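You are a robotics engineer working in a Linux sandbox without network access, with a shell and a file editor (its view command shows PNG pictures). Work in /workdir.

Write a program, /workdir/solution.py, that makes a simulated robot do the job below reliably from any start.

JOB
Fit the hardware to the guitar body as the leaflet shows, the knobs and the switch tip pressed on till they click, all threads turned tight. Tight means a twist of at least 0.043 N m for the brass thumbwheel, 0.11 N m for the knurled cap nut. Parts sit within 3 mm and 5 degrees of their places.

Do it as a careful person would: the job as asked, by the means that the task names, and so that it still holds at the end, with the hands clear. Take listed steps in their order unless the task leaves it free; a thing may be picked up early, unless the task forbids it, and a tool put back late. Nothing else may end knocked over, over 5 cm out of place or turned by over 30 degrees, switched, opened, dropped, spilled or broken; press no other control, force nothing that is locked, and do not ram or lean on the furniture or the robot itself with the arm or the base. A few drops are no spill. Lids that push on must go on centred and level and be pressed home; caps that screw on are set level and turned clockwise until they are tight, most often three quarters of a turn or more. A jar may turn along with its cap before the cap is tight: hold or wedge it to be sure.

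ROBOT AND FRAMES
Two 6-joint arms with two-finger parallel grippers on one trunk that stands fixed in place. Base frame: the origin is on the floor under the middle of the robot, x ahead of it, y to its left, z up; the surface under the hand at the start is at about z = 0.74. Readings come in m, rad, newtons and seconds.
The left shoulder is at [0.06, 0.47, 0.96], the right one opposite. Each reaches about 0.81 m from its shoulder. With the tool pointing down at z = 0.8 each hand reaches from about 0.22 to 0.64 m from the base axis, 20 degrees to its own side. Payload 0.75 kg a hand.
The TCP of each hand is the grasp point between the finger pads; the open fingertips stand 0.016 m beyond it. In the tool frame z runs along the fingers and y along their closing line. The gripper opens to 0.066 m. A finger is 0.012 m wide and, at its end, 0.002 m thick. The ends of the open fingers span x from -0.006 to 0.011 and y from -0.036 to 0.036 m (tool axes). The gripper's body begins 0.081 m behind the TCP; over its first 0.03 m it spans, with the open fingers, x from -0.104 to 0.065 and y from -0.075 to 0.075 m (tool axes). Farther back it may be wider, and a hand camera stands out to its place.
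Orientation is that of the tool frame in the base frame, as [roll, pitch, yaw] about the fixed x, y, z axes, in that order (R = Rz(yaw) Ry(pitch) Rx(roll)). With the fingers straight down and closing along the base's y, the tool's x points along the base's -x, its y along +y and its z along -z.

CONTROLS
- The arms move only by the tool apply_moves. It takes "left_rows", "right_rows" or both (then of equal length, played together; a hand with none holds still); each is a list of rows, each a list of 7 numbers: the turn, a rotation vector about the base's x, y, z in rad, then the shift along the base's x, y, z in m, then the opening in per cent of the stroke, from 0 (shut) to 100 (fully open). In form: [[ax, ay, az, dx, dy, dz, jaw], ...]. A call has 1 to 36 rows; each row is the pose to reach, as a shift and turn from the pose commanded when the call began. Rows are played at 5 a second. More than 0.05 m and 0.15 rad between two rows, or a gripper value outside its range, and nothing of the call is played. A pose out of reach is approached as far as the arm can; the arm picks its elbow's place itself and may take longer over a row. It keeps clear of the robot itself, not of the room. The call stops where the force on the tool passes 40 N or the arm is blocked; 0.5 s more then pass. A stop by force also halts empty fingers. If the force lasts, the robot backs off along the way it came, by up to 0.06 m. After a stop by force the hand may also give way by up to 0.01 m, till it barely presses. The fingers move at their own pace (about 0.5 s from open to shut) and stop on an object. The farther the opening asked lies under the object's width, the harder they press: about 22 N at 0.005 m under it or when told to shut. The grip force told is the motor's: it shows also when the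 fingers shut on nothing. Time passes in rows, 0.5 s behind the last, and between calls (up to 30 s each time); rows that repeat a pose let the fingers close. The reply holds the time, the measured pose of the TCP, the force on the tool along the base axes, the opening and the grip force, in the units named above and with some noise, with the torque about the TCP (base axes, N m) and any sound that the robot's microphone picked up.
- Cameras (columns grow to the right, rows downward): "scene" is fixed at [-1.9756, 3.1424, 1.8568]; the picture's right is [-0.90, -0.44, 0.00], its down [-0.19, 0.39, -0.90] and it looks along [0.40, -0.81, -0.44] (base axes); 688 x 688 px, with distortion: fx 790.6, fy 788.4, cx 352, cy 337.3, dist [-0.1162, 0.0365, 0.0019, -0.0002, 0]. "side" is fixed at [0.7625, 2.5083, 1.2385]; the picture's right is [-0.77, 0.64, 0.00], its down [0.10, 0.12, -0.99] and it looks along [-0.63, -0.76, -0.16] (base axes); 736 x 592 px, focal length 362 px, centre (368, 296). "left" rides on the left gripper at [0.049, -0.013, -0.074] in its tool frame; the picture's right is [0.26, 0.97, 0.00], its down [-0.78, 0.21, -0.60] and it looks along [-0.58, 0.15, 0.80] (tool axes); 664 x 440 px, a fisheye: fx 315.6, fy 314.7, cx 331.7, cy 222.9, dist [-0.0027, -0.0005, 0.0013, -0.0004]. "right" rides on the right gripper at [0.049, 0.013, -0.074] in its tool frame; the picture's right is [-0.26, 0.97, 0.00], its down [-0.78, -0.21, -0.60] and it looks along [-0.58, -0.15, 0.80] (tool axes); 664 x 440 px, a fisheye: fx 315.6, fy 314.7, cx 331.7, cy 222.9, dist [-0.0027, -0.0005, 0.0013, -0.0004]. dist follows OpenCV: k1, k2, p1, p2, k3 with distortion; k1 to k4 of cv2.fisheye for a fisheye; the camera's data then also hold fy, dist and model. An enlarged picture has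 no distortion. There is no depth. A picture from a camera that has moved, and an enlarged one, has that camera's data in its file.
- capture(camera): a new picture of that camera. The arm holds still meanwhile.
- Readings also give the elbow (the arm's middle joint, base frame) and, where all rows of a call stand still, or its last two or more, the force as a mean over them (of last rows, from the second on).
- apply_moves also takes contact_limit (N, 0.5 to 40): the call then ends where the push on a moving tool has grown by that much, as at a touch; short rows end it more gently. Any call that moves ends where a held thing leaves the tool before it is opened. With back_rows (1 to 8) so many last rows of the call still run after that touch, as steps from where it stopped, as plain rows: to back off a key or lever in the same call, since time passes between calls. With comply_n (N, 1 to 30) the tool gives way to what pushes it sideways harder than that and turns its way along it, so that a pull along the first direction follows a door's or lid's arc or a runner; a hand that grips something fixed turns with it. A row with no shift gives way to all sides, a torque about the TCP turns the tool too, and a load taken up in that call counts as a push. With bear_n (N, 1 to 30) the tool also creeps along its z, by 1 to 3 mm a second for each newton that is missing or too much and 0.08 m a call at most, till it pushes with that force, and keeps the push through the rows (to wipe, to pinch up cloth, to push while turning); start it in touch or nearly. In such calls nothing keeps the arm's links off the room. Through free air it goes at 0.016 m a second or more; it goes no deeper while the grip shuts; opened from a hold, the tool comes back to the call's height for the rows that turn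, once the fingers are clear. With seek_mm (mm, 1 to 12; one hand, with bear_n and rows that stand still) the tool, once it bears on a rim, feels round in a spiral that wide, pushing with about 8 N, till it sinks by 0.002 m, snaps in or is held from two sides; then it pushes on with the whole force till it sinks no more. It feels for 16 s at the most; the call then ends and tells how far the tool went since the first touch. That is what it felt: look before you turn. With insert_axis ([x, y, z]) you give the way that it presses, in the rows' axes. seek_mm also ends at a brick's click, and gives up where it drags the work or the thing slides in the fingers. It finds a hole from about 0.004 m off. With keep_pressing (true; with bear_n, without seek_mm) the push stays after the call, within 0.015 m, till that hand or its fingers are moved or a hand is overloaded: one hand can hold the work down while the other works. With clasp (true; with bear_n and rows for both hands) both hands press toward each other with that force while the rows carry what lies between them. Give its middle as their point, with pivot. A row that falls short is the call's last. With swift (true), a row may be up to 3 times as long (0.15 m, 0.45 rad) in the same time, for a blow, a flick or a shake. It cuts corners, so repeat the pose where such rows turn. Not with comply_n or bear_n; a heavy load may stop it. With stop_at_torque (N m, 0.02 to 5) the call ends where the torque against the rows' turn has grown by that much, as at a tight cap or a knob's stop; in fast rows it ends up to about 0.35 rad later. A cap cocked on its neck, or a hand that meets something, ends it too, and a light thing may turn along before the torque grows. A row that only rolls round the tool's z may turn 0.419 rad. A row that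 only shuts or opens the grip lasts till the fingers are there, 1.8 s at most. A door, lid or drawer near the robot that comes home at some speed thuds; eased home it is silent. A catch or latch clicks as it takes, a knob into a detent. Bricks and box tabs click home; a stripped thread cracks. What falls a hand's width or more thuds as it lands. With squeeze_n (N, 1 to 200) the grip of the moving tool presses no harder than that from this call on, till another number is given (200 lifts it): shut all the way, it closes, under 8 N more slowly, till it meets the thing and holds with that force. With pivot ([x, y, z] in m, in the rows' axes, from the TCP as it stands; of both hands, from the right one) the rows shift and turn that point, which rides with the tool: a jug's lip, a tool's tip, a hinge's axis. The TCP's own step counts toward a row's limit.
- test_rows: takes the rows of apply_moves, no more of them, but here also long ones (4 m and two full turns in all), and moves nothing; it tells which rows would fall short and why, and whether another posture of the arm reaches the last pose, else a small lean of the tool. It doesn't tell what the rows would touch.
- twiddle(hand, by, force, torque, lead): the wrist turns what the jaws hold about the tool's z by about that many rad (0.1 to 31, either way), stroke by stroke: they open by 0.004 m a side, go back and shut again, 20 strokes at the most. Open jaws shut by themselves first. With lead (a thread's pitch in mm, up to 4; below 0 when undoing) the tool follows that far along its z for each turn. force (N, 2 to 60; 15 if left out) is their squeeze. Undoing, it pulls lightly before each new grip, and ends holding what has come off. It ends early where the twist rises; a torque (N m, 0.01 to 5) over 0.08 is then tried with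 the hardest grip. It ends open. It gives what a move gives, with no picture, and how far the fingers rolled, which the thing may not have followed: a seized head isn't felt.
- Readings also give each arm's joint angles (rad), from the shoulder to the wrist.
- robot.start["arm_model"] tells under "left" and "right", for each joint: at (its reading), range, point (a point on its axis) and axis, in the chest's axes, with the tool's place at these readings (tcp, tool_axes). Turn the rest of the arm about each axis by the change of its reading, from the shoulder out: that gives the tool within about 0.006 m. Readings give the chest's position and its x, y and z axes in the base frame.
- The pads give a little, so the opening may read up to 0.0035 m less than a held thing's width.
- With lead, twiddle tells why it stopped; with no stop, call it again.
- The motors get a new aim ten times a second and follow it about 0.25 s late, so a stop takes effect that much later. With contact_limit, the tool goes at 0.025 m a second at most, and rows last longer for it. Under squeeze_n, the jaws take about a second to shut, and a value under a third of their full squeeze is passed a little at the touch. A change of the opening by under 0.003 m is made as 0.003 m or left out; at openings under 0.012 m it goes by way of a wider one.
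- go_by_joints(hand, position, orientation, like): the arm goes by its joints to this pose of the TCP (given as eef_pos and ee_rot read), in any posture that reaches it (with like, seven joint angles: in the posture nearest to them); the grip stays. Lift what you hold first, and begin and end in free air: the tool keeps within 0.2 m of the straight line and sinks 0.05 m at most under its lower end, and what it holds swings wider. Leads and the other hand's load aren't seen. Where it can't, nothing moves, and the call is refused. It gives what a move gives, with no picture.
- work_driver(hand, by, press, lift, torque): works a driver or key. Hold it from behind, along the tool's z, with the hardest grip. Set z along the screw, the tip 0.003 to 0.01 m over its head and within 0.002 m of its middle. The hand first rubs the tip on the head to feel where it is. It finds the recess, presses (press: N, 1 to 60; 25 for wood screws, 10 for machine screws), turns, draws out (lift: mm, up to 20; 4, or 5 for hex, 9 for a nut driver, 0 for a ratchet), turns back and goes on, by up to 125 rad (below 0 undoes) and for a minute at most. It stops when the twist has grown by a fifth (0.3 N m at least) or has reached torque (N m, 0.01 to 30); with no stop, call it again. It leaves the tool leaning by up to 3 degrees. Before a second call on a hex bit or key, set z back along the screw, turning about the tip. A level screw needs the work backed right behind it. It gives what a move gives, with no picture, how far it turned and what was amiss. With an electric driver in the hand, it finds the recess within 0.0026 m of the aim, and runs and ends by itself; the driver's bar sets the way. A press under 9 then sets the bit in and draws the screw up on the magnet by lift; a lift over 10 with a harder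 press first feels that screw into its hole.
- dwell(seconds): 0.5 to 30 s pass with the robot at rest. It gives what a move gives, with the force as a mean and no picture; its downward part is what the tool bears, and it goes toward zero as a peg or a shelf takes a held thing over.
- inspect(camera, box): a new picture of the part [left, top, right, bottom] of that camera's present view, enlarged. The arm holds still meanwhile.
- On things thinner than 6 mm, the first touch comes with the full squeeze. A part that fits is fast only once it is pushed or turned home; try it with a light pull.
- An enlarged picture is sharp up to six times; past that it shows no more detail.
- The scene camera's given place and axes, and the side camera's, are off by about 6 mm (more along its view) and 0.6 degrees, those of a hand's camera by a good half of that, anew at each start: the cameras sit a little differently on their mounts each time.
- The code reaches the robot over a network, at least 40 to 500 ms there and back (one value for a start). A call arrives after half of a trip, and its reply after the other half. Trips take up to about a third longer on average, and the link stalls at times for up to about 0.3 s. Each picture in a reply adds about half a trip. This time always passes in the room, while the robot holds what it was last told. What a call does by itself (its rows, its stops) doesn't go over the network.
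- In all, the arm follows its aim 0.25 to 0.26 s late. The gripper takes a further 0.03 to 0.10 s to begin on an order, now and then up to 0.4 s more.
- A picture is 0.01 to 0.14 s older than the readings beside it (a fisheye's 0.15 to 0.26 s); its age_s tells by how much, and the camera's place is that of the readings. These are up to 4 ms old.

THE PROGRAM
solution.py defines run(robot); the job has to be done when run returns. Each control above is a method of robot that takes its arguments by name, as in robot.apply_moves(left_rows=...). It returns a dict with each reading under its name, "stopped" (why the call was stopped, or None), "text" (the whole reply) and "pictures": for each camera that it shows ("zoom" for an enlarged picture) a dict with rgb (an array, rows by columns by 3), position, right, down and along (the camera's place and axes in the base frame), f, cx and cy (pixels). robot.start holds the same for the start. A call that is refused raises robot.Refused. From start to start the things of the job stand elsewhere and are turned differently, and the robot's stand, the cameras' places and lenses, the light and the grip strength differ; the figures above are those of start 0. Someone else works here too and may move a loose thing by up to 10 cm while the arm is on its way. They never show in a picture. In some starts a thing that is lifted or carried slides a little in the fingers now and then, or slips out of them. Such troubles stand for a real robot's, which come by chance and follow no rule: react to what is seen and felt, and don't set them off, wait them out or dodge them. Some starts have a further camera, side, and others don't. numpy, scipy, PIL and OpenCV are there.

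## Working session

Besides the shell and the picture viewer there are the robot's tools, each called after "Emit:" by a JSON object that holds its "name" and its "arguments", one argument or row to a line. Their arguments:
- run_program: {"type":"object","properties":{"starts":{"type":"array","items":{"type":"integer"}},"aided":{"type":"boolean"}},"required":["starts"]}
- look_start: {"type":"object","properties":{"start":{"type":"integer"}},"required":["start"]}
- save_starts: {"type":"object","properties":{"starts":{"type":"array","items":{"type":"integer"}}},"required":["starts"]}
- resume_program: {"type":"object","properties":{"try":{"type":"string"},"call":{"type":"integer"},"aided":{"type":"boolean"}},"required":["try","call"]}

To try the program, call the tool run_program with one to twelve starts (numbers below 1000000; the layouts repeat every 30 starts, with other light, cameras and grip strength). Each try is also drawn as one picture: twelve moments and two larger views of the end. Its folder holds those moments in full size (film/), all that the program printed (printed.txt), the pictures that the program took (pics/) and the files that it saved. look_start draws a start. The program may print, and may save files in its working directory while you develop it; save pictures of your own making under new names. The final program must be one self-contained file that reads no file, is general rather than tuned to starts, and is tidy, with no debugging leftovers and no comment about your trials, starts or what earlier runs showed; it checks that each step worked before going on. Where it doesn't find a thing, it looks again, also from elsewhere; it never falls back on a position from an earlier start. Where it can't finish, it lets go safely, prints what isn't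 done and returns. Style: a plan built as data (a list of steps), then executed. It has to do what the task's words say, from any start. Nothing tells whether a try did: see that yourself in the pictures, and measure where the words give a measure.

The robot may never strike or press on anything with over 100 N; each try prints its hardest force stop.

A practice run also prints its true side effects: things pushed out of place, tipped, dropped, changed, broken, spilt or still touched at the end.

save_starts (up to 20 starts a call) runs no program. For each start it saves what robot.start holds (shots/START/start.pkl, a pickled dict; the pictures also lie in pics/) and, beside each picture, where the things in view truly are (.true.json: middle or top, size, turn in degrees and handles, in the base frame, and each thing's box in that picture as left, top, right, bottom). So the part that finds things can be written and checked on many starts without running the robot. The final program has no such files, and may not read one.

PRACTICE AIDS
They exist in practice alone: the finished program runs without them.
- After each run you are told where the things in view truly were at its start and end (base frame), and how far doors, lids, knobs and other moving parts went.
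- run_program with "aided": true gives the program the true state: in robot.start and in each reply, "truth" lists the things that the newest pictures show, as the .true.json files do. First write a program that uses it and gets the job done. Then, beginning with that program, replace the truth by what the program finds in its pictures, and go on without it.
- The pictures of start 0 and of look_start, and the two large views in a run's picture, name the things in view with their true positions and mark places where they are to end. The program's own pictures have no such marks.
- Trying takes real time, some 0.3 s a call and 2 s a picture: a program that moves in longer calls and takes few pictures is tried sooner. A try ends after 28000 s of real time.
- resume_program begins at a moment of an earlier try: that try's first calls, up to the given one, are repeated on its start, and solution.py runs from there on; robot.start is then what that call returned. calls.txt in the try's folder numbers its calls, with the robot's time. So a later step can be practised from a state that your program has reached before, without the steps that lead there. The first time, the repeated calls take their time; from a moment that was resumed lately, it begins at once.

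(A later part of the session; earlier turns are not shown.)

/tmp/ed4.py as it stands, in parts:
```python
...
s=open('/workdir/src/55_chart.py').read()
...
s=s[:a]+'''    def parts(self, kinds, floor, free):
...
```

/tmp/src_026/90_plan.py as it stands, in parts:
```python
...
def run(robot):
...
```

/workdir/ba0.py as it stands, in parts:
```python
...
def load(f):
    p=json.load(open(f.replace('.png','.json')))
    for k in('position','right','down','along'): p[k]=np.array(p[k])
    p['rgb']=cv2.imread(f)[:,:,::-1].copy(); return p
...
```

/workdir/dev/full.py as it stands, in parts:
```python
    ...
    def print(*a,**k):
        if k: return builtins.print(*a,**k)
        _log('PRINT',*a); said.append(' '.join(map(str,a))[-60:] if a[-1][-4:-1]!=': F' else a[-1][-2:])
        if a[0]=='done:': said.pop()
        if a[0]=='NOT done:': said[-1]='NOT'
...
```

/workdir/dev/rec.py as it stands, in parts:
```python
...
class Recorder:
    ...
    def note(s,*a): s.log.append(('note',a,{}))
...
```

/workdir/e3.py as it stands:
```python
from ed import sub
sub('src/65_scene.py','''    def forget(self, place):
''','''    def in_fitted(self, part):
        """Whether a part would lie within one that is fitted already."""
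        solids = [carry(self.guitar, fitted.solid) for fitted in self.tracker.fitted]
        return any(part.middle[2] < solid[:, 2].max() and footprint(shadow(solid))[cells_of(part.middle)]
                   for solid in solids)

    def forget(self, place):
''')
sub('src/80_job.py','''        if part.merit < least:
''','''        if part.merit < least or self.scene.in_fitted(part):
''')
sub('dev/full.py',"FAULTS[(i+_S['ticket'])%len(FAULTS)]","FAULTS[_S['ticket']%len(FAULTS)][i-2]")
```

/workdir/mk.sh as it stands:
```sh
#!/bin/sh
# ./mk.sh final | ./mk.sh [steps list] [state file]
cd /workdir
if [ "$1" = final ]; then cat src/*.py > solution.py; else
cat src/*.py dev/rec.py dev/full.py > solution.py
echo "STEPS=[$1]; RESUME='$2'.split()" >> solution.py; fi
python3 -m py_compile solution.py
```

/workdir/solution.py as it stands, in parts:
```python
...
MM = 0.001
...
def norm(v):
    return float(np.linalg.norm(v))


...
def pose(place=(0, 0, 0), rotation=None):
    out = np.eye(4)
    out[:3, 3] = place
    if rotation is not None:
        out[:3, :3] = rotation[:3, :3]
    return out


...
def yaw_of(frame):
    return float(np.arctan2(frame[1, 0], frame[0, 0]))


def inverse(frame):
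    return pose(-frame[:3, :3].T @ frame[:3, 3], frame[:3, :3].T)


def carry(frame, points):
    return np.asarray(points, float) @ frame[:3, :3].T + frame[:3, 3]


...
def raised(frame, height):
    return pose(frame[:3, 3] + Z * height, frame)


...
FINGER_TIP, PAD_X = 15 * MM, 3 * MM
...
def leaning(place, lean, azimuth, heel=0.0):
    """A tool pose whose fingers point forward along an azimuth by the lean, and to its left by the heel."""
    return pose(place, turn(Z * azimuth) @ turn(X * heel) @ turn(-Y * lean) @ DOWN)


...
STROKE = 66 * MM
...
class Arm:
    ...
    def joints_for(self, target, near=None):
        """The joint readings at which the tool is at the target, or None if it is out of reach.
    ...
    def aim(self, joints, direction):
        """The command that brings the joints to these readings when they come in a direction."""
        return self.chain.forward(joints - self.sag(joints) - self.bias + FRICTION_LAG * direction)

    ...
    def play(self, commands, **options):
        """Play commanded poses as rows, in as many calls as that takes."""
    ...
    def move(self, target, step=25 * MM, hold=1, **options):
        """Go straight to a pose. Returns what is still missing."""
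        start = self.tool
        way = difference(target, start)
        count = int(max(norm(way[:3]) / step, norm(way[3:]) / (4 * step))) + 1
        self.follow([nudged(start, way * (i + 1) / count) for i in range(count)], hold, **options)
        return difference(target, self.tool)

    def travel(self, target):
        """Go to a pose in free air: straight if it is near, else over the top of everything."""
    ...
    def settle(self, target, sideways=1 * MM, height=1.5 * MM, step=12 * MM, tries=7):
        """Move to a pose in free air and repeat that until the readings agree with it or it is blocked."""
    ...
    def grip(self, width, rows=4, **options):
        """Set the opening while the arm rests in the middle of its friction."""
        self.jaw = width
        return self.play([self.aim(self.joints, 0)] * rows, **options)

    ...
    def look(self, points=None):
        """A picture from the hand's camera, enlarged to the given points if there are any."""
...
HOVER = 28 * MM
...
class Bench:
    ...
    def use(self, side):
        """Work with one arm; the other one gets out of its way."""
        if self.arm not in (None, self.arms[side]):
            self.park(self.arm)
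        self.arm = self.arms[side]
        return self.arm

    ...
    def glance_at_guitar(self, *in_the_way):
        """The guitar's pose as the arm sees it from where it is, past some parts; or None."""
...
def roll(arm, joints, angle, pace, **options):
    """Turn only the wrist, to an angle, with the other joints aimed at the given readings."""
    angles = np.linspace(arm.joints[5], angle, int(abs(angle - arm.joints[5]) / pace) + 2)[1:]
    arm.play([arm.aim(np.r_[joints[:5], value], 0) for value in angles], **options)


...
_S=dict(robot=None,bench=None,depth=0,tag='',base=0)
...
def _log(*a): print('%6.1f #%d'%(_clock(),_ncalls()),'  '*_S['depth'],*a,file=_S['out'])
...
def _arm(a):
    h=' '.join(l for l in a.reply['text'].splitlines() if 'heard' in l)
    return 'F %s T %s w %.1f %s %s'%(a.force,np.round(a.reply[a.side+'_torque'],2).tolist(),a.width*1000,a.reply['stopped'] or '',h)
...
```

```bash
cd /workdir && cat dev/e3.py | head -40; cat > dev/e9.py <<'E'

def _exp(bench, step):
    arm = bench.use('right'); arm.command = None; arm.jaw = STROKE
    def yaw():
        for _,_,r in _S['robot'].log[::-1]:
            T=[t for t in r.get('truth',[]) if t['name']=='knurled cap nut']; G=[t for t in r.get('truth',[]) if t['name']=='guitar body']
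            if T and G:
                t=min(T,key=lambda t:norm(np.array(t['centre'])-carry(bench.tracker.guitar,step.seat[:3,3]))); return (t['yaw']-G[0]['yaw'])%360
    def approach(tips, xoff, start):
        hub = np.r_[step.seat[:2, 3], tips*MM + FINGER_TIP]
        az = yaw_of(bench.tracker.guitar)
        def at(g, a): return leaning(carry(g, hub), 0, az - a) @ pose(-X*xoff*MM)
        arm.jaw = 29*MM
        arm.travel(raised(at(bench.tracker.guitar, start), HOVER))
        g = bench.glance_at_guitar(); g = bench.tracker.guitar if g is None else g
        _log('yaw', yaw())
        arm.move(at(g, start), 10*MM)
        m = arm.settle(at(g, start), 1.0*MM, 0.8*MM, tries=4)
        q = arm.joints_for(at(g, start), arm.joints)
        arm.jaw = 0; arm.play([arm.aim(q, 0)]*4)
        _log('CFG', tips, xoff, 'miss', m[:3]*1000, 'q5 %.2f'%q[5], _arm(arm))
        return q, at(g, start)
    def leave():
        arm.grip(29*MM, 2); arm.move(raised(arm.tool, HOVER), 10*MM)
    for tips, xoff in [(21.5, 0), (18, 0), (18, 2.5), (21.5, 2.5)]:
        q, T = approach(tips, xoff, -0.5)
        for k in range(1, 11):
            a = q[5] + 0.1*k
            arm.play([arm.aim(np.r_[q[:5], a-0.05], 0)] + [arm.aim(np.r_[q[:5], a], 0)]*4)
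            _log('  k', k, 'lag %.0f'%((a-arm.joints[5])*1000), 'off', (inverse(arm.tool)@T)[:3,3]*1000, _arm(arm))
            if arm.width < 13*MM: break
        leave()
    for tips, xoff in [(21.5, 0), (18, 2.5), (21.5, 2.5)]:
        for torque in (0.14, 0.18, 0.24):
            q, T = approach(tips, xoff, -0.5)
            roll(arm, q, q[5]+1.0, 0.05, stop_at_torque=torque)
            _log('  TQ', torque, 'turned %.2f'%(arm.joints[5]-q[5]), _arm(arm))
            leave()
    q, T = approach(21.5, 0, 0)
    r = bench.arm.robot.twiddle(hand='right', by=3.0, torque=0.14, lead=1.0)
    _log('TWIDDLE', r['text'][:900]); arm.note(r); arm.command=None; arm.jaw=29*MM
    arm.move(raised(arm.tool, HOVER), 10*MM); arm.look(); _log('yaw', yaw())
    q, T = approach(21.5, 0, 0); arm.grip(29*MM,2); arm.move(raised(arm.tool, HOVER), 10*MM)
    for k in range(1,5):
        a = q[5] + 0.1*k; j=arm.joints.copy()
        arm.play([arm.aim(np.r_[j[:5], a-0.05], 0)] + [arm.aim(np.r_[j[:5], a], 0)]*4)
        _log('  free', k, 'lag %.0f'%((a-arm.joints[5])*1000), _arm(arm))
_ALL[7].action = _exp
E
./mk.sh 7 runs/027_start303/state7.pkl; sed -i "s#RESUME='runs#RESUME='/workdir/runs#" solution.py; cat dev/e9.py >> solution.py; python3 -m py_compile solution.py; cat dev/rec.py; grep -n "RESUME=" solution.py
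```

```text
def main(robot):
    l,a,tr=setup(robot)
    W=np.array([.493,-.351,.7595])
    def grasp(c,tipz,az,x=.002): return pose([c[0],c[1],tipz+FINGER_TIP],turn(Z*az)@DOWN)@pose([-x,0,0])
    g=grasp(W,.758,0.3)
    a.jump(raised(g,.06)); a.grip(.034); a.settle(raised(g,.025)); a.look(W+.02*np.r_[np.eye(3),-np.eye(3)])
    print(a.settle(g,height=.8*MM)*1000); a.look(W+.02*np.r_[np.eye(3),-np.eye(3)])
    a.grip(0); say(a,'gripped'); held=inverse(a.tool)@pose(W); held[1,3]=0; print(held[:3,3]*1000)
    a.move(raised(a.tool,.05)); say(a,'lifted'); a.look(carry(a.tool@held,.02*np.r_[np.eye(3),-np.eye(3)])); print(truth(robot,'brass thumbwheel',a.tool[:3,3]),(a.tool@held)[:3,3]*1000)
    pin=PINS['near post']; a.load=[carry(held,np.vstack([circle(Z*z,.0105,around(12)) for z in(-.004,.004)]))]
    def target(G,h): return pose(carry(G,pin.place+Z*(pin.height+.0035+h)),G[:3,:3]@turn(Z*.3))@inverse(held)
    a.move(raised(a.tool,.04)); a.jump(target(tr.guitar,.04)); a.settle(target(tr.guitar,.02))
    G=tr.observe(a,a.look(carry(tr.guitar,FEAT))); print('seen',difference(G,tr.guitar)*1000)
    a.settle(target(G,.005),sideways=.7*MM); a.look(carry(a.tool@held,.025*np.r_[np.eye(3),-np.eye(3)])); print(truth(robot,'brass thumbwheel',a.tool[:3,3]))
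    for h in(-.002,-.006,-.010,-.014,-.018):
        m=a.move(target(G,h),step=.003,hold=2); say(a,f'h {h} miss {m*1000}')
    a.look(carry(a.tool@held,.025*np.r_[np.eye(3),-np.eye(3)])); print(truth(robot,'brass thumbwheel',a.tool[:3,3]))
    for i in range(5):
        a.note(robot.twiddle(hand='right',by=6.28,force=15,torque=.06,lead=.8)); say(a,'twiddle')
        a.look(carry(a.tool@held,.025*np.r_[np.eye(3),-np.eye(3)])); print(truth(robot,'brass thumbwheel',a.tool[:3,3]))
    keep([l,a],tr)
import pickle as _pk
class Recorder:
    def __init__(s,robot):
        s.r=robot; s.start=robot.start; s.Refused=robot.Refused; s.log=[]
        s.log.append(('start',{},s.slim(robot.start)))
    def slim(s,r):
        d={k:v for k,v in r.items() if k!='pictures'}
        d['pictures']={k:{a:b for a,b in v.items() if a!='rgb'} for k,v in r.get('pictures',{}).items()}
        return d
    def __getattr__(s,name):
        def call(**kw):
            try: r=getattr(s.r,name)(**kw)
            except s.Refused as e:
                s.log.append((name,kw,{'refused':str(e)})); raise
            s.log.append((name,kw,s.slim(r))); return r
        return call
    def note(s,*a): s.log.append(('note',a,{}))
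    def flush(s): _pk.dump(s.log,open('log.pkl','wb'))

2726:STEPS=[7]; RESUME='/workdir/runs/027_start303/state7.pkl'.split()
```

Emit:
{"name": "resume_program", "arguments": {
  "try": "027_start303",
  "call": 409,
  "aided": true
}}

```text
start 303: the program ran to its end; ended at 991 s after 191 calls; force stops 0; side effects: none; picture: runs/028_start303/film.png
truly, at the start (base frame, m): cream pickup middle [0.317, 0.316, 0.753], turned 6.0 degrees; black pickup middle [0.48, 0.377, 0.753], turned -27.0 degrees; bridge middle [0.715, 0.301, 0.747], turned 69.0 degrees; stop tailpiece middle [0.596, 0.29, 0.747], turned 64.0 degrees; brass thumbwheel middle [0.457, -0.285, 0.759], turned 92.0 degrees; brass thumbwheel middle [0.459, -0.33, 0.759], turned 92.0 degrees; knurled cap nut middle [0.569, -0.453, 0.747], turned -107.0 degrees; knurled cap nut middle [0.378, -0.395, 0.747], turned -8.0 degrees; control knob middle [0.337, -0.273, 0.748], turned 95.0 degrees; control knob middle [0.751, -0.282, 0.748], turned -81.0 degrees; switch tip middle [0.572, -0.318, 0.748], turned -158.0 degrees; guitar body middle [0.568, -0.014, 0.773], turned -90.0 degrees; peg board middle [0.489, -0.328, 0.75], turned -88.0 degrees
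truly, at the end (base frame, m): cream pickup middle [0.317, 0.316, 0.753], turned 6.0 degrees; black pickup middle [0.48, 0.377, 0.753], turned -27.0 degrees; bridge middle [0.368, -0.066, 0.797], turned 56.0 degrees; stop tailpiece middle [0.342, -0.105, 0.794], turned 56.0 degrees; brass thumbwheel middle [0.398, -0.087, 0.787], turned 112.0 degrees; brass thumbwheel middle [0.336, -0.046, 0.787], turned 134.0 degrees; knurled cap nut middle [0.375, -0.128, 0.805], turned 75.0 degrees; knurled cap nut middle [0.307, -0.082, 0.805], turned 177.0 degrees; control knob middle [0.337, -0.273, 0.748], turned 95.0 degrees; control knob middle [0.751, -0.282, 0.748], turned -81.0 degrees; switch tip middle [0.572, -0.318, 0.748], turned -158.0 degrees; peg board middle [0.488, -0.329, 0.75], turned -88.0 degrees; pole piece middle [0.225, 0.673, 0.758], turned 90.0 degrees; pole piece middle [0.225, 0.701, 0.758], turned 90.0 degrees; wound coil middle [0.31, 0.705, 0.747], turned -86.0 degrees; pickup cover middle [0.4, 0.7, 0.752], turned -93.0 degrees
  | left 0 | cpu 6 rss 119
```

```bash
cd /workdir; ls -la --time-style=full-iso runs/028_start303 | head; grep -e CFG -e '  k ' -e ' TQ ' -e yaw -e TWID -e free runs/028_start303/out.txt | grep -v glance | sed 's/; the commanded.*//; s/^ *[0-9.]* #[0-9]* *//' | cut -c1-170; grep -A8 TWIDDLE runs/028_start303/out.txt | cut -c1-600; uptime
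```

```text
total 3608
drwxr-xr-x   4 agent agent    4096 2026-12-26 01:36:12.879957391 +0000 .
drwxr-xr-x 127 agent agent    4096 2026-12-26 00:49:53.219840889 +0000 ..
-rw-r--r--   1 agent agent   13819 1970-01-01 00:00:00.000000000 +0000 calls.txt
drwxr-xr-x   2 agent agent    4096 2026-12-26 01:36:12.815957388 +0000 film
-rw-r--r--   1 agent agent  846917 1970-01-01 00:00:00.000000000 +0000 film.png
-rw-r--r--   1 agent agent  864762 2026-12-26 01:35:22.547955281 +0000 log.pkl
-rw-r--r--   1 agent agent   12685 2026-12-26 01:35:16.579955031 +0000 out.txt
drwxr-xr-x   2 agent agent    4096 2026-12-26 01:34:52.859031795 +0000 pics
-rw-r--r--   1 agent agent      27 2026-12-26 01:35:22.551955281 +0000 printed.txt
yaw 207.0
CFG 21.5 0 miss [0.4 0.5 0.1] q5 0.93 F [-1.3 -1.1  0.3] T [0.08, -0.06, -0.04] w 16.4  
k 1 lag 13 off [-0.6  0.1  0.1] F [ 0.4 -0.7  0.5] T [-0.13, 0.05, 0.15] w 16.4  
k 2 lag 11 off [-0.9  0.2  0.1] F [0.7 0.3 0.9] T [-0.12, 0.04, 0.16] w 16.4  
k 3 lag 11 off [-1.8 -0.   0.2] F [ 0.4 -0.3  0.1] T [-0.11, 0.02, 0.19] w 16.8  
k 4 lag 6 off [-2.2  0.3  0.2] F [-2.5 -2.  -0.3] T [0.11, -0.01, 0.13] w 16.8  
k 5 lag 4 off [-4.4  0.4  0.3] F [-3.  -0.9 -0.6] T [0.12, -0.05, -0.01] w 16.1  
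k 6 lag 5 off [-5.6 -0.   0.3] F [-3.4  0.2  0.3] T [0.02, -0.04, 0.05] w 15.0  
k 7 lag 4 off [-11.9   0.1   0.6] F [-0.5 -0.5  1.1] T [0.02, -0.06, -0.02] w 0.0 stopped in row 5 (right hand): the held thing left the tool
yaw 207.0
CFG 18 0 miss [-0.1  0.4  0.6] q5 0.94 F [0.1 0.  1.2] T [-0.07, 0.02, -0.05] w 16.4  
k 1 lag 6 off [1.  0.2 0.6] F [ 1.1 -0.3  1.9] T [-0.12, 0.04, 0.13] w 16.4  
k 2 lag 12 off [1.  0.2 0.5] F [ 0.2 -0.5 -1.1] T [0.04, -0.07, 0.16] w 16.4  
k 3 lag 16 off [1.  0.2 0.5] F [2.3 1.2 1.5] T [-0.13, 0.04, 0.23] w 16.8  
k 4 lag 11 off [0.9 0.2 0.5] F [-0.5 -1.4 -0.5] T [0.1, -0.09, 0.16] w 17.1  
k 5 lag 8 off [1.  0.2 0.5] F [ 0.7 -0.8  1. ] T [-0.18, 0.02, 0.09] w 17.1  
k 6 lag 8 off [1.  0.2 0.5] F [-0.1 -1.4  0.7] T [-0.12, 0.0, 0.06] w 16.8  
k 7 lag 10 off [1.4 0.3 0.4] F [-0.9 -2.  -0.8] T [-0.1, 0.02, 0.05] w 16.4  
k 8 lag 8 off [1.9 0.1 0.5] F [ 1.6 -1.   2.4] T [-0.12, 0.02, 0.12] w 16.4  
k 9 lag 14 off [1.8 0.1 0.3] F [ 0.9 -1.3  1.2] T [-0.13, 0.03, 0.16] w 16.4  
k 10 lag 14 off [1.7 0.1 0.3] F [ 0.3 -0.1  1.2] T [-0.12, 0.08, 0.16] w 16.4  
yaw 205.0
CFG 18 2.5 miss [ 1.1 -0.1  0.1] q5 0.93 F [-0.1 -1.   1.3] T [0.08, 0.12, -0.02] w 16.4  
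k 1 lag 10 off [-0.4  0.6  0.6] F [-2.7 -1.9  1. ] T [0.08, -0.04, 0.1] w 16.4  
k 2 lag 9 off [0.6 0.9 0.4] F [-1.5 -1.6  0.2] T [0.04, 0.02, 0.15] w 16.4  
k 3 lag 11 off [1.5 0.9 0.6] F [0.7 0.5 0.2] T [-0.15, 0.1, 0.15] w 16.8  
k 4 lag 14 off [2.  1.5 0.6] F [-1.2 -2.5  0.4] T [0.0, -0.1, 0.23] w 17.1  
k 5 lag 10 off [2.7 1.6 0.5] F [-1.5 -2.3  0.3] T [0.07, -0.03, 0.17] w 17.1  
k 6 lag 14 off [3.1 1.8 0.5] F [-0.6 -1.9 -0.5] T [-0.02, 0.02, 0.18] w 16.8  
k 7 lag 12 off [3.4 1.7 0.5] F [-1.7 -3.5 -0.1] T [-0.09, -0.04, 0.06] w 16.8  
k 8 lag 12 off [3.4 1.9 0.5] F [-1.2 -2.7  0.8] T [0.07, -0.05, 0.05] w 16.4  
k 9 lag 19 off [3.5 1.9 0.4] F [-1.4 -4.1  0.3] T [0.03, -0.11, 0.2] w 16.4  
k 10 lag 16 off [3.  2.2 0.4] F [-1.7 -3.5  3.1] T [-0.11, 0.05, 0.21] w 16.4  
yaw 204.0
CFG 21.5 2.5 miss [0.3 0.4 0.2] q5 0.94 F [-0.2  0.1  0.2] T [0.02, -0.03, 0.0] w 16.8  
k 1 lag 9 off [-0.1  0.6 -0.1] F [ 0.1 -0.9  0.3] T [0.09, 0.0, 0.05] w 16.4  
k 2 lag 12 off [0.5 0.7 0. ] F [ 1.  -0.5  0.4] T [-0.11, -0.01, 0.13] w 16.8  
k 3 lag 12 off [1.2 0.9 0. ] F [-0.1 -1.8  0. ] T [-0.01, -0.06, 0.21] w 16.8  
k 4 lag 13 off [ 1.6  1.1 -0.1] F [ 0.4 -1.9  0.1] T [0.04, -0.06, 0.19] w 16.8  
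k 5 lag 8 off [ 2.2  1.2 -0.2] F [-0.1 -1.5 -0.6] T [-0.03, -0.03, 0.21] w 17.1  
k 6 lag 5 off [ 2.1  1.4 -0.3] F [ 0.7 -0.6  2.2] T [-0.13, 0.07, 0.07] w 17.1  
k 7 lag 6 off [ 2.2  1.5 -0.3] F [-1.4 -2.7  0.7] T [-0.05, 0.03, 0.06] w 16.8  
k 8 lag 7 off [ 2.1  1.8 -0.6] F [-1.8 -1.7  0.3] T [-0.1, -0.04, 0.03] w 16.4  
k 9 lag 9 off [ 2.   1.9 -0.6] F [-2.4 -2.7  1.2] T [0.03, 0.06, 0.21] w 16.4  
k 10 lag 8 off [ 2.   1.9 -0.3] F [-0.3 -1.2  1.9] T [-0.06, 0.19, 0.21] w 16.4  
yaw 203.0
CFG 21.5 0 miss [ 0.5 -1.  -0.2] q5 0.94 F [-0.1 -0.1  0.1] T [-0.04, 0.0, 0.06] w 16.4  
TQ 0.14 turned 1.00 F [-0.6  0.4  1.1] T [-0.05, 0.01, 0.03] w 0.0 stopped in row 21 (right hand): the held thing left the tool
yaw 203.0
CFG 21.5 0 miss [ 0.7 -0.5  0.3] q5 0.94 F [-0.3  0.6  1.7] T [-0.13, 0.06, 0.02] w 16.4  
TQ 0.18 turned 0.83 F [-1.9 -0.5  0.2] T [0.02, -0.02, -0.05] w 0.0 stopped in row 17 (right hand): the held thing left the tool
yaw 202.0
CFG 21.5 0 miss [-0.2  0.2  0.1] q5 0.94 F [ 0.  -0.8 -0.2] T [0.11, -0.05, -0.01] w 16.4  
TQ 0.24 turned 0.87 F [-1.4 -0.1 -0.4] T [0.02, -0.04, -0.05] w 0.0 stopped in row 18 (right hand): the held thing left the tool
yaw 202.0
CFG 18 2.5 miss [0.2 0.2 0.7] q5 0.93 F [-0.5 -1.7 -0.1] T [0.04, -0.05, -0.06] w 16.4  
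TQ 0.14 turned 0.37 F [ 0.6  0.8 -0.3] T [-0.02, 0.0, -0.14] w 16.8 stopped in row 10 (right hand): the torque grew by the amount asked
yaw 202.0
CFG 18 2.5 miss [0.3 0.3 0.2] q5 0.93 F [1.5 0.6 1.7] T [-0.09, 0.12, 0.03] w 16.4  
TQ 0.18 turned 0.94 F [-1.3 -1.   0.1] T [0.03, -0.12, -0.09] w 16.4 stopped in row 20 (right hand): the torque grew by the amount asked
yaw 201.0
CFG 18 2.5 miss [ 0.2  0.4 -0. ] q5 0.93 F [-1.7 -1.4  0.7] T [0.04, -0.03, -0.01] w 16.4  
TQ 0.24 turned 0.99 F [-1.7 -2.1  2.3] T [-0.04, 0.12, 0.25] w 16.4  
yaw 201.0
CFG 21.5 2.5 miss [0.2 0.1 0.2] q5 0.93 F [-1.  -1.9 -0.5] T [0.11, -0.1, 0.0] w 16.8  
TQ 0.14 turned 0.40 F [-0.7 -1.3 -0.1] T [0.04, -0.08, -0.14] w 16.8 stopped in row 10 (right hand): the torque grew by the amount asked
yaw 200.0
CFG 21.5 2.5 miss [0.3 0.9 0.5] q5 0.93 F [1.5 0.5 0.3] T [-0.03, 0.09, -0.01] w 16.8  
TQ 0.18 turned 0.98 F [-0.1  0.  -0.6] T [0.02, -0.01, -0.01] w 16.4 stopped in row 21 (right hand): the torque grew by the amount asked
yaw 200.0
CFG 21.5 2.5 miss [ 0.4 -0.6 -0.1] q5 0.93 F [-1.  -0.9  0.4] T [0.11, -0.06, 0.07] w 16.4  
TQ 0.24 turned 0.99 F [-2.7 -3.   0.5] T [0.05, 0.01, 0.23] w 16.4  
yaw 199.0
CFG 21.5 0 miss [ 0.9 -0.1 -0. ] q5 1.44 F [ 0.2  0.8 -0.9] T [0.06, 0.07, 0.03] w 17.1  
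TWIDDLE clock: 969.7
yaw 199.0
yaw 199.0
CFG 21.5 0 miss [-0.3  0.3  0.1] q5 1.44 F [-0.3 -0.4  0. ] T [0.11, -0.06, 0.01] w 17.1  
free 1 lag 7 F [ 0.2 -0.9  0.8] T [0.04, -0.01, 0.02] w 29.0  
free 2 lag 3 F [-0.9 -0.6 -0.4] T [0.04, -0.05, 0.03] w 29.0  
free 3 lag 4 F [ 1.4  0.3 -0.4] T [-0.02, 0.03, 0.06] w 29.0  
free 4 lag 1 F [ 0.5  0.4 -0.3] T [0.03, 0.04, 0.03] w 29.0  
 969.7 #519  TWIDDLE clock: 969.7
left_eef_pos: [0.2718, 0.4057, 1.0012]
left_ee_rot: [3.141, -0.168, -3.1]
left_ft_force: [0.8, 0.3, 0.6]
left_mean force: [-0.04, -0.01, 0.0]
left_torque: [-0.02, 0.02, 0.01]
left_gripper_width: 0.0661
left_finger_force: 0.0
left_joint angles: [0.251, -0.326, 0.0, 2.117, 0.049, 1.513, 0.286]
 01:36:39 up 17:31,  0 users,  load average: 0.00, 0.01, 0.00
```

```bash
cd /workdir && cat > t72.py <<'E'
import pickle,glob,os,re
for d in sorted(glob.glob('runs/02[1-57]_*')):
    if not os.path.exists(d+'/log.pkl'): continue
    L=pickle.load(open(d+'/log.pkl','rb')); s=''; F=[]
    for name,kw,r in L:
        if name=='apply_moves' and 'stop_at_torque' in kw and 'stopped' in r:
            st=r['stopped'] or ''; slow=abs(kw['right_rows'][0][2])<.1; nut=kw['stop_at_torque']>.1
            c='T' if 'torque' in st else 'x' if 'left the' in st else '.' if not st else '?'
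            if slow: c='(%s%s)'%(c,(re.findall(r'row (\d+)',st) or [''])[0])
            if nut and 'N' not in s: s+=' N '
            s+=c
            if r['right_gripper_width']>.01: F.append(r['right_finger_force'])
    if F: print(d[5:],'%.0f'%(sum(F)/len(F)),s[:150])
E
python3 t72.py; python3 - <<'E'
import cv2,numpy as np,glob,os
for run in('026_start301','026_start302'):
    print(run,' '.join(os.path.basename(f)[:-4] for f in sorted(glob.glob(f'/workdir/runs/{run}/pics/*.png')) if 380<int(os.path.basename(f)[:3])<620))
E
```

```text
021_start11 26 ....T(T4)....T(T3) N ......T(T3).....T(T5)
021_start14 29 .....T(T3)....T(T4) N .....T(x24)T(T3).....T(T4)
021_start15 26 ....T(T3).....T(T3) N .....T(T5).....T(T4)
021_start16 25 ....T(T3)....T(T7) N .....T(T5).....T(x31)T(T13)
021_start18 33 .....T(T3)....T(T5) N .....T(T3).....T(T3)
021_start19 33 ....T(T3)....T(T9) N .....T(T9).....T(T6)
021_start22 22 ....T(T6)....T(T13) N .....xxT(T14)(T13)......xxxT(T15)(T17)(x29)xT(T7)
021_start23 33 ....T(T3)....T(T3) N .....T(T3).....T(T7)
021_start25 23 ....T(T4)....T(T6) N .....T(x27)xT(T14).....xxxxxxxT(T5)
021_start27 33 ....T(T3)....T(T5) N .....T(x33)xT(T4).....T(T3)
021_start28 26 ....T(T3)....T(T3) N .....T(T17)(x29)T(T20)(T3).....T(T3)
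021_start9 24 ....T(T7)....T(T3) N .....T(T6).....T(x24)T(T16)(x23)T(x24)T(T5)
023_start1 27 ....T(T12)T(T11)T(T14)T(.)T(T11)T(T12)T(T11)T(T3)T(T5)T(T10)T(T7)T(T3)T(T7)T(T14)T(T15)(T13)T(T11)
023_start2 33 ....T(T3)....T(T3)
023_start3 31 ....T(T4)....T(T3)
023_start4 30 ....T(T3)
023_start5 25 ....T(T16)(T16)(T14)T(T13)T(.)T(T3)T(T8)T(T3)T(.)T(T3)T(T13)T(T6)T(T6)T(T14)
023_start6 33 ....T(T4)....T(T3)
024_start31 28 ....T(T3)....T(T5) N .....T(T3).....T(.)xxT(T14)
024_start33 33 ....T(T3).............................................................................................................................................
024_start35 30 ....T(T9)....T(T3) N .....T(T3).....T(T4)
024_start36 33 ....T(T3)....T(T6) N .....T(T9).....T(T7)
024_start39 29 ....T(T3)
024_start41 33 .....T(T3)....T(T3) N .....T(T3).....T(T3)
025_start15 26 ....T(T5)....T(T3)
025_start17 33 ....T(T3)....T(T7)
025_start18 33 ....T(T3).....T(T4)
025_start9 24 ....T(T3)............................T(T3)
027_start301 33 ....T(T7)....T(T3) N .....T(.)T(T3).....T(.)T(T9)
027_start302 33 .....T(T4)....T(T3) N .....T(T3).....T(T9)
027_start303 27 ....T(T7)....T(T3) N .....T(T8).....xxxxxxxT(T8)
027_start305 23 ....T(T5)....T(T3) N .....xT(T10)......xT(T3)
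026_start301 421_zoom 422_zoom 427_zoom 434_zoom 446_zoom 449_zoom 453_right 456_right 459_right 462_right 465_right 469_zoom 470_zoom 474_zoom 475_zoom 479_zoom 480_zoom 484_zoom 489_zoom 493_zoom 497_zoom 503_zoom 508_zoom 509_zoom 523_zoom 560_zoom 561_zoom 565_zoom 583_zoom 584_zoom 588_left 591_left 594_left 597_left 600_left 603_left 606_left 609_zoom 616_zoom
026_start302 382_zoom 394_zoom 401_zoom 405_zoom 406_zoom 421_zoom 465_zoom 466_zoom 470_zoom 480_zoom 489_zoom 491_zoom 497_zoom 509_zoom 512_zoom 515_right 518_right 521_right 524_right 527_right 531_zoom 532_zoom 537_zoom 538_zoom 542_zoom 543_zoom 547_zoom 551_zoom 555_zoom 560_zoom 570_zoom 574_zoom 575_zoom 590_zoom
```

```bash
cd /workdir && python3 - <<'E'
import cv2,numpy as np
ims=[]
for run,ids in(('026_start301',[422,427,434,503]),('026_start302',[470,480,489,497])):
    for i in ids:
        im=cv2.imread(f'/workdir/runs/{run}/pics/{i}_zoom.png'); im=cv2.resize(im,(400,400))[::-1,::-1].copy(); cv2.putText(im,run[-3:]+' '+str(i),(4,16),0,.6,(0,255,255),2); ims.append(im)
cv2.imwrite('/tmp/a.png',np.vstack([np.hstack(ims[i:i+4]) for i in range(0,len(ims),4)]))
E
cat runs/026_start301/pics/434_zoom.json | head -c 600; grep -h "sits badly" runs/02[1-7]*/out.txt | cut -c1-150
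```

```text
{"position": [0.4236, -0.4372, 0.8708], "right": [0.2472, 0.9689, -0.0167], "down": [0.7673, -0.1852, 0.6139], "along": [0.5917, -0.1646, -0.7892], "f": 1940.3, "cx": 330.1, "cy": 575.9, "age_s": 0.192} 485.9 #299  PRINT cap nut onto the near stud: the cap nut sits badly in the fingers
1167.0 #669  PRINT bridge onto the posts: the bridge sits badly in the fingers
1343.7 #785  PRINT bridge onto the posts: the bridge sits badly in the fingers
1520.3 #906  PRINT bridge onto the posts: the bridge sits badly in the fingers
1609.7 #964  PRINT bridge onto the posts: the bridge sits badly in the fingers
```

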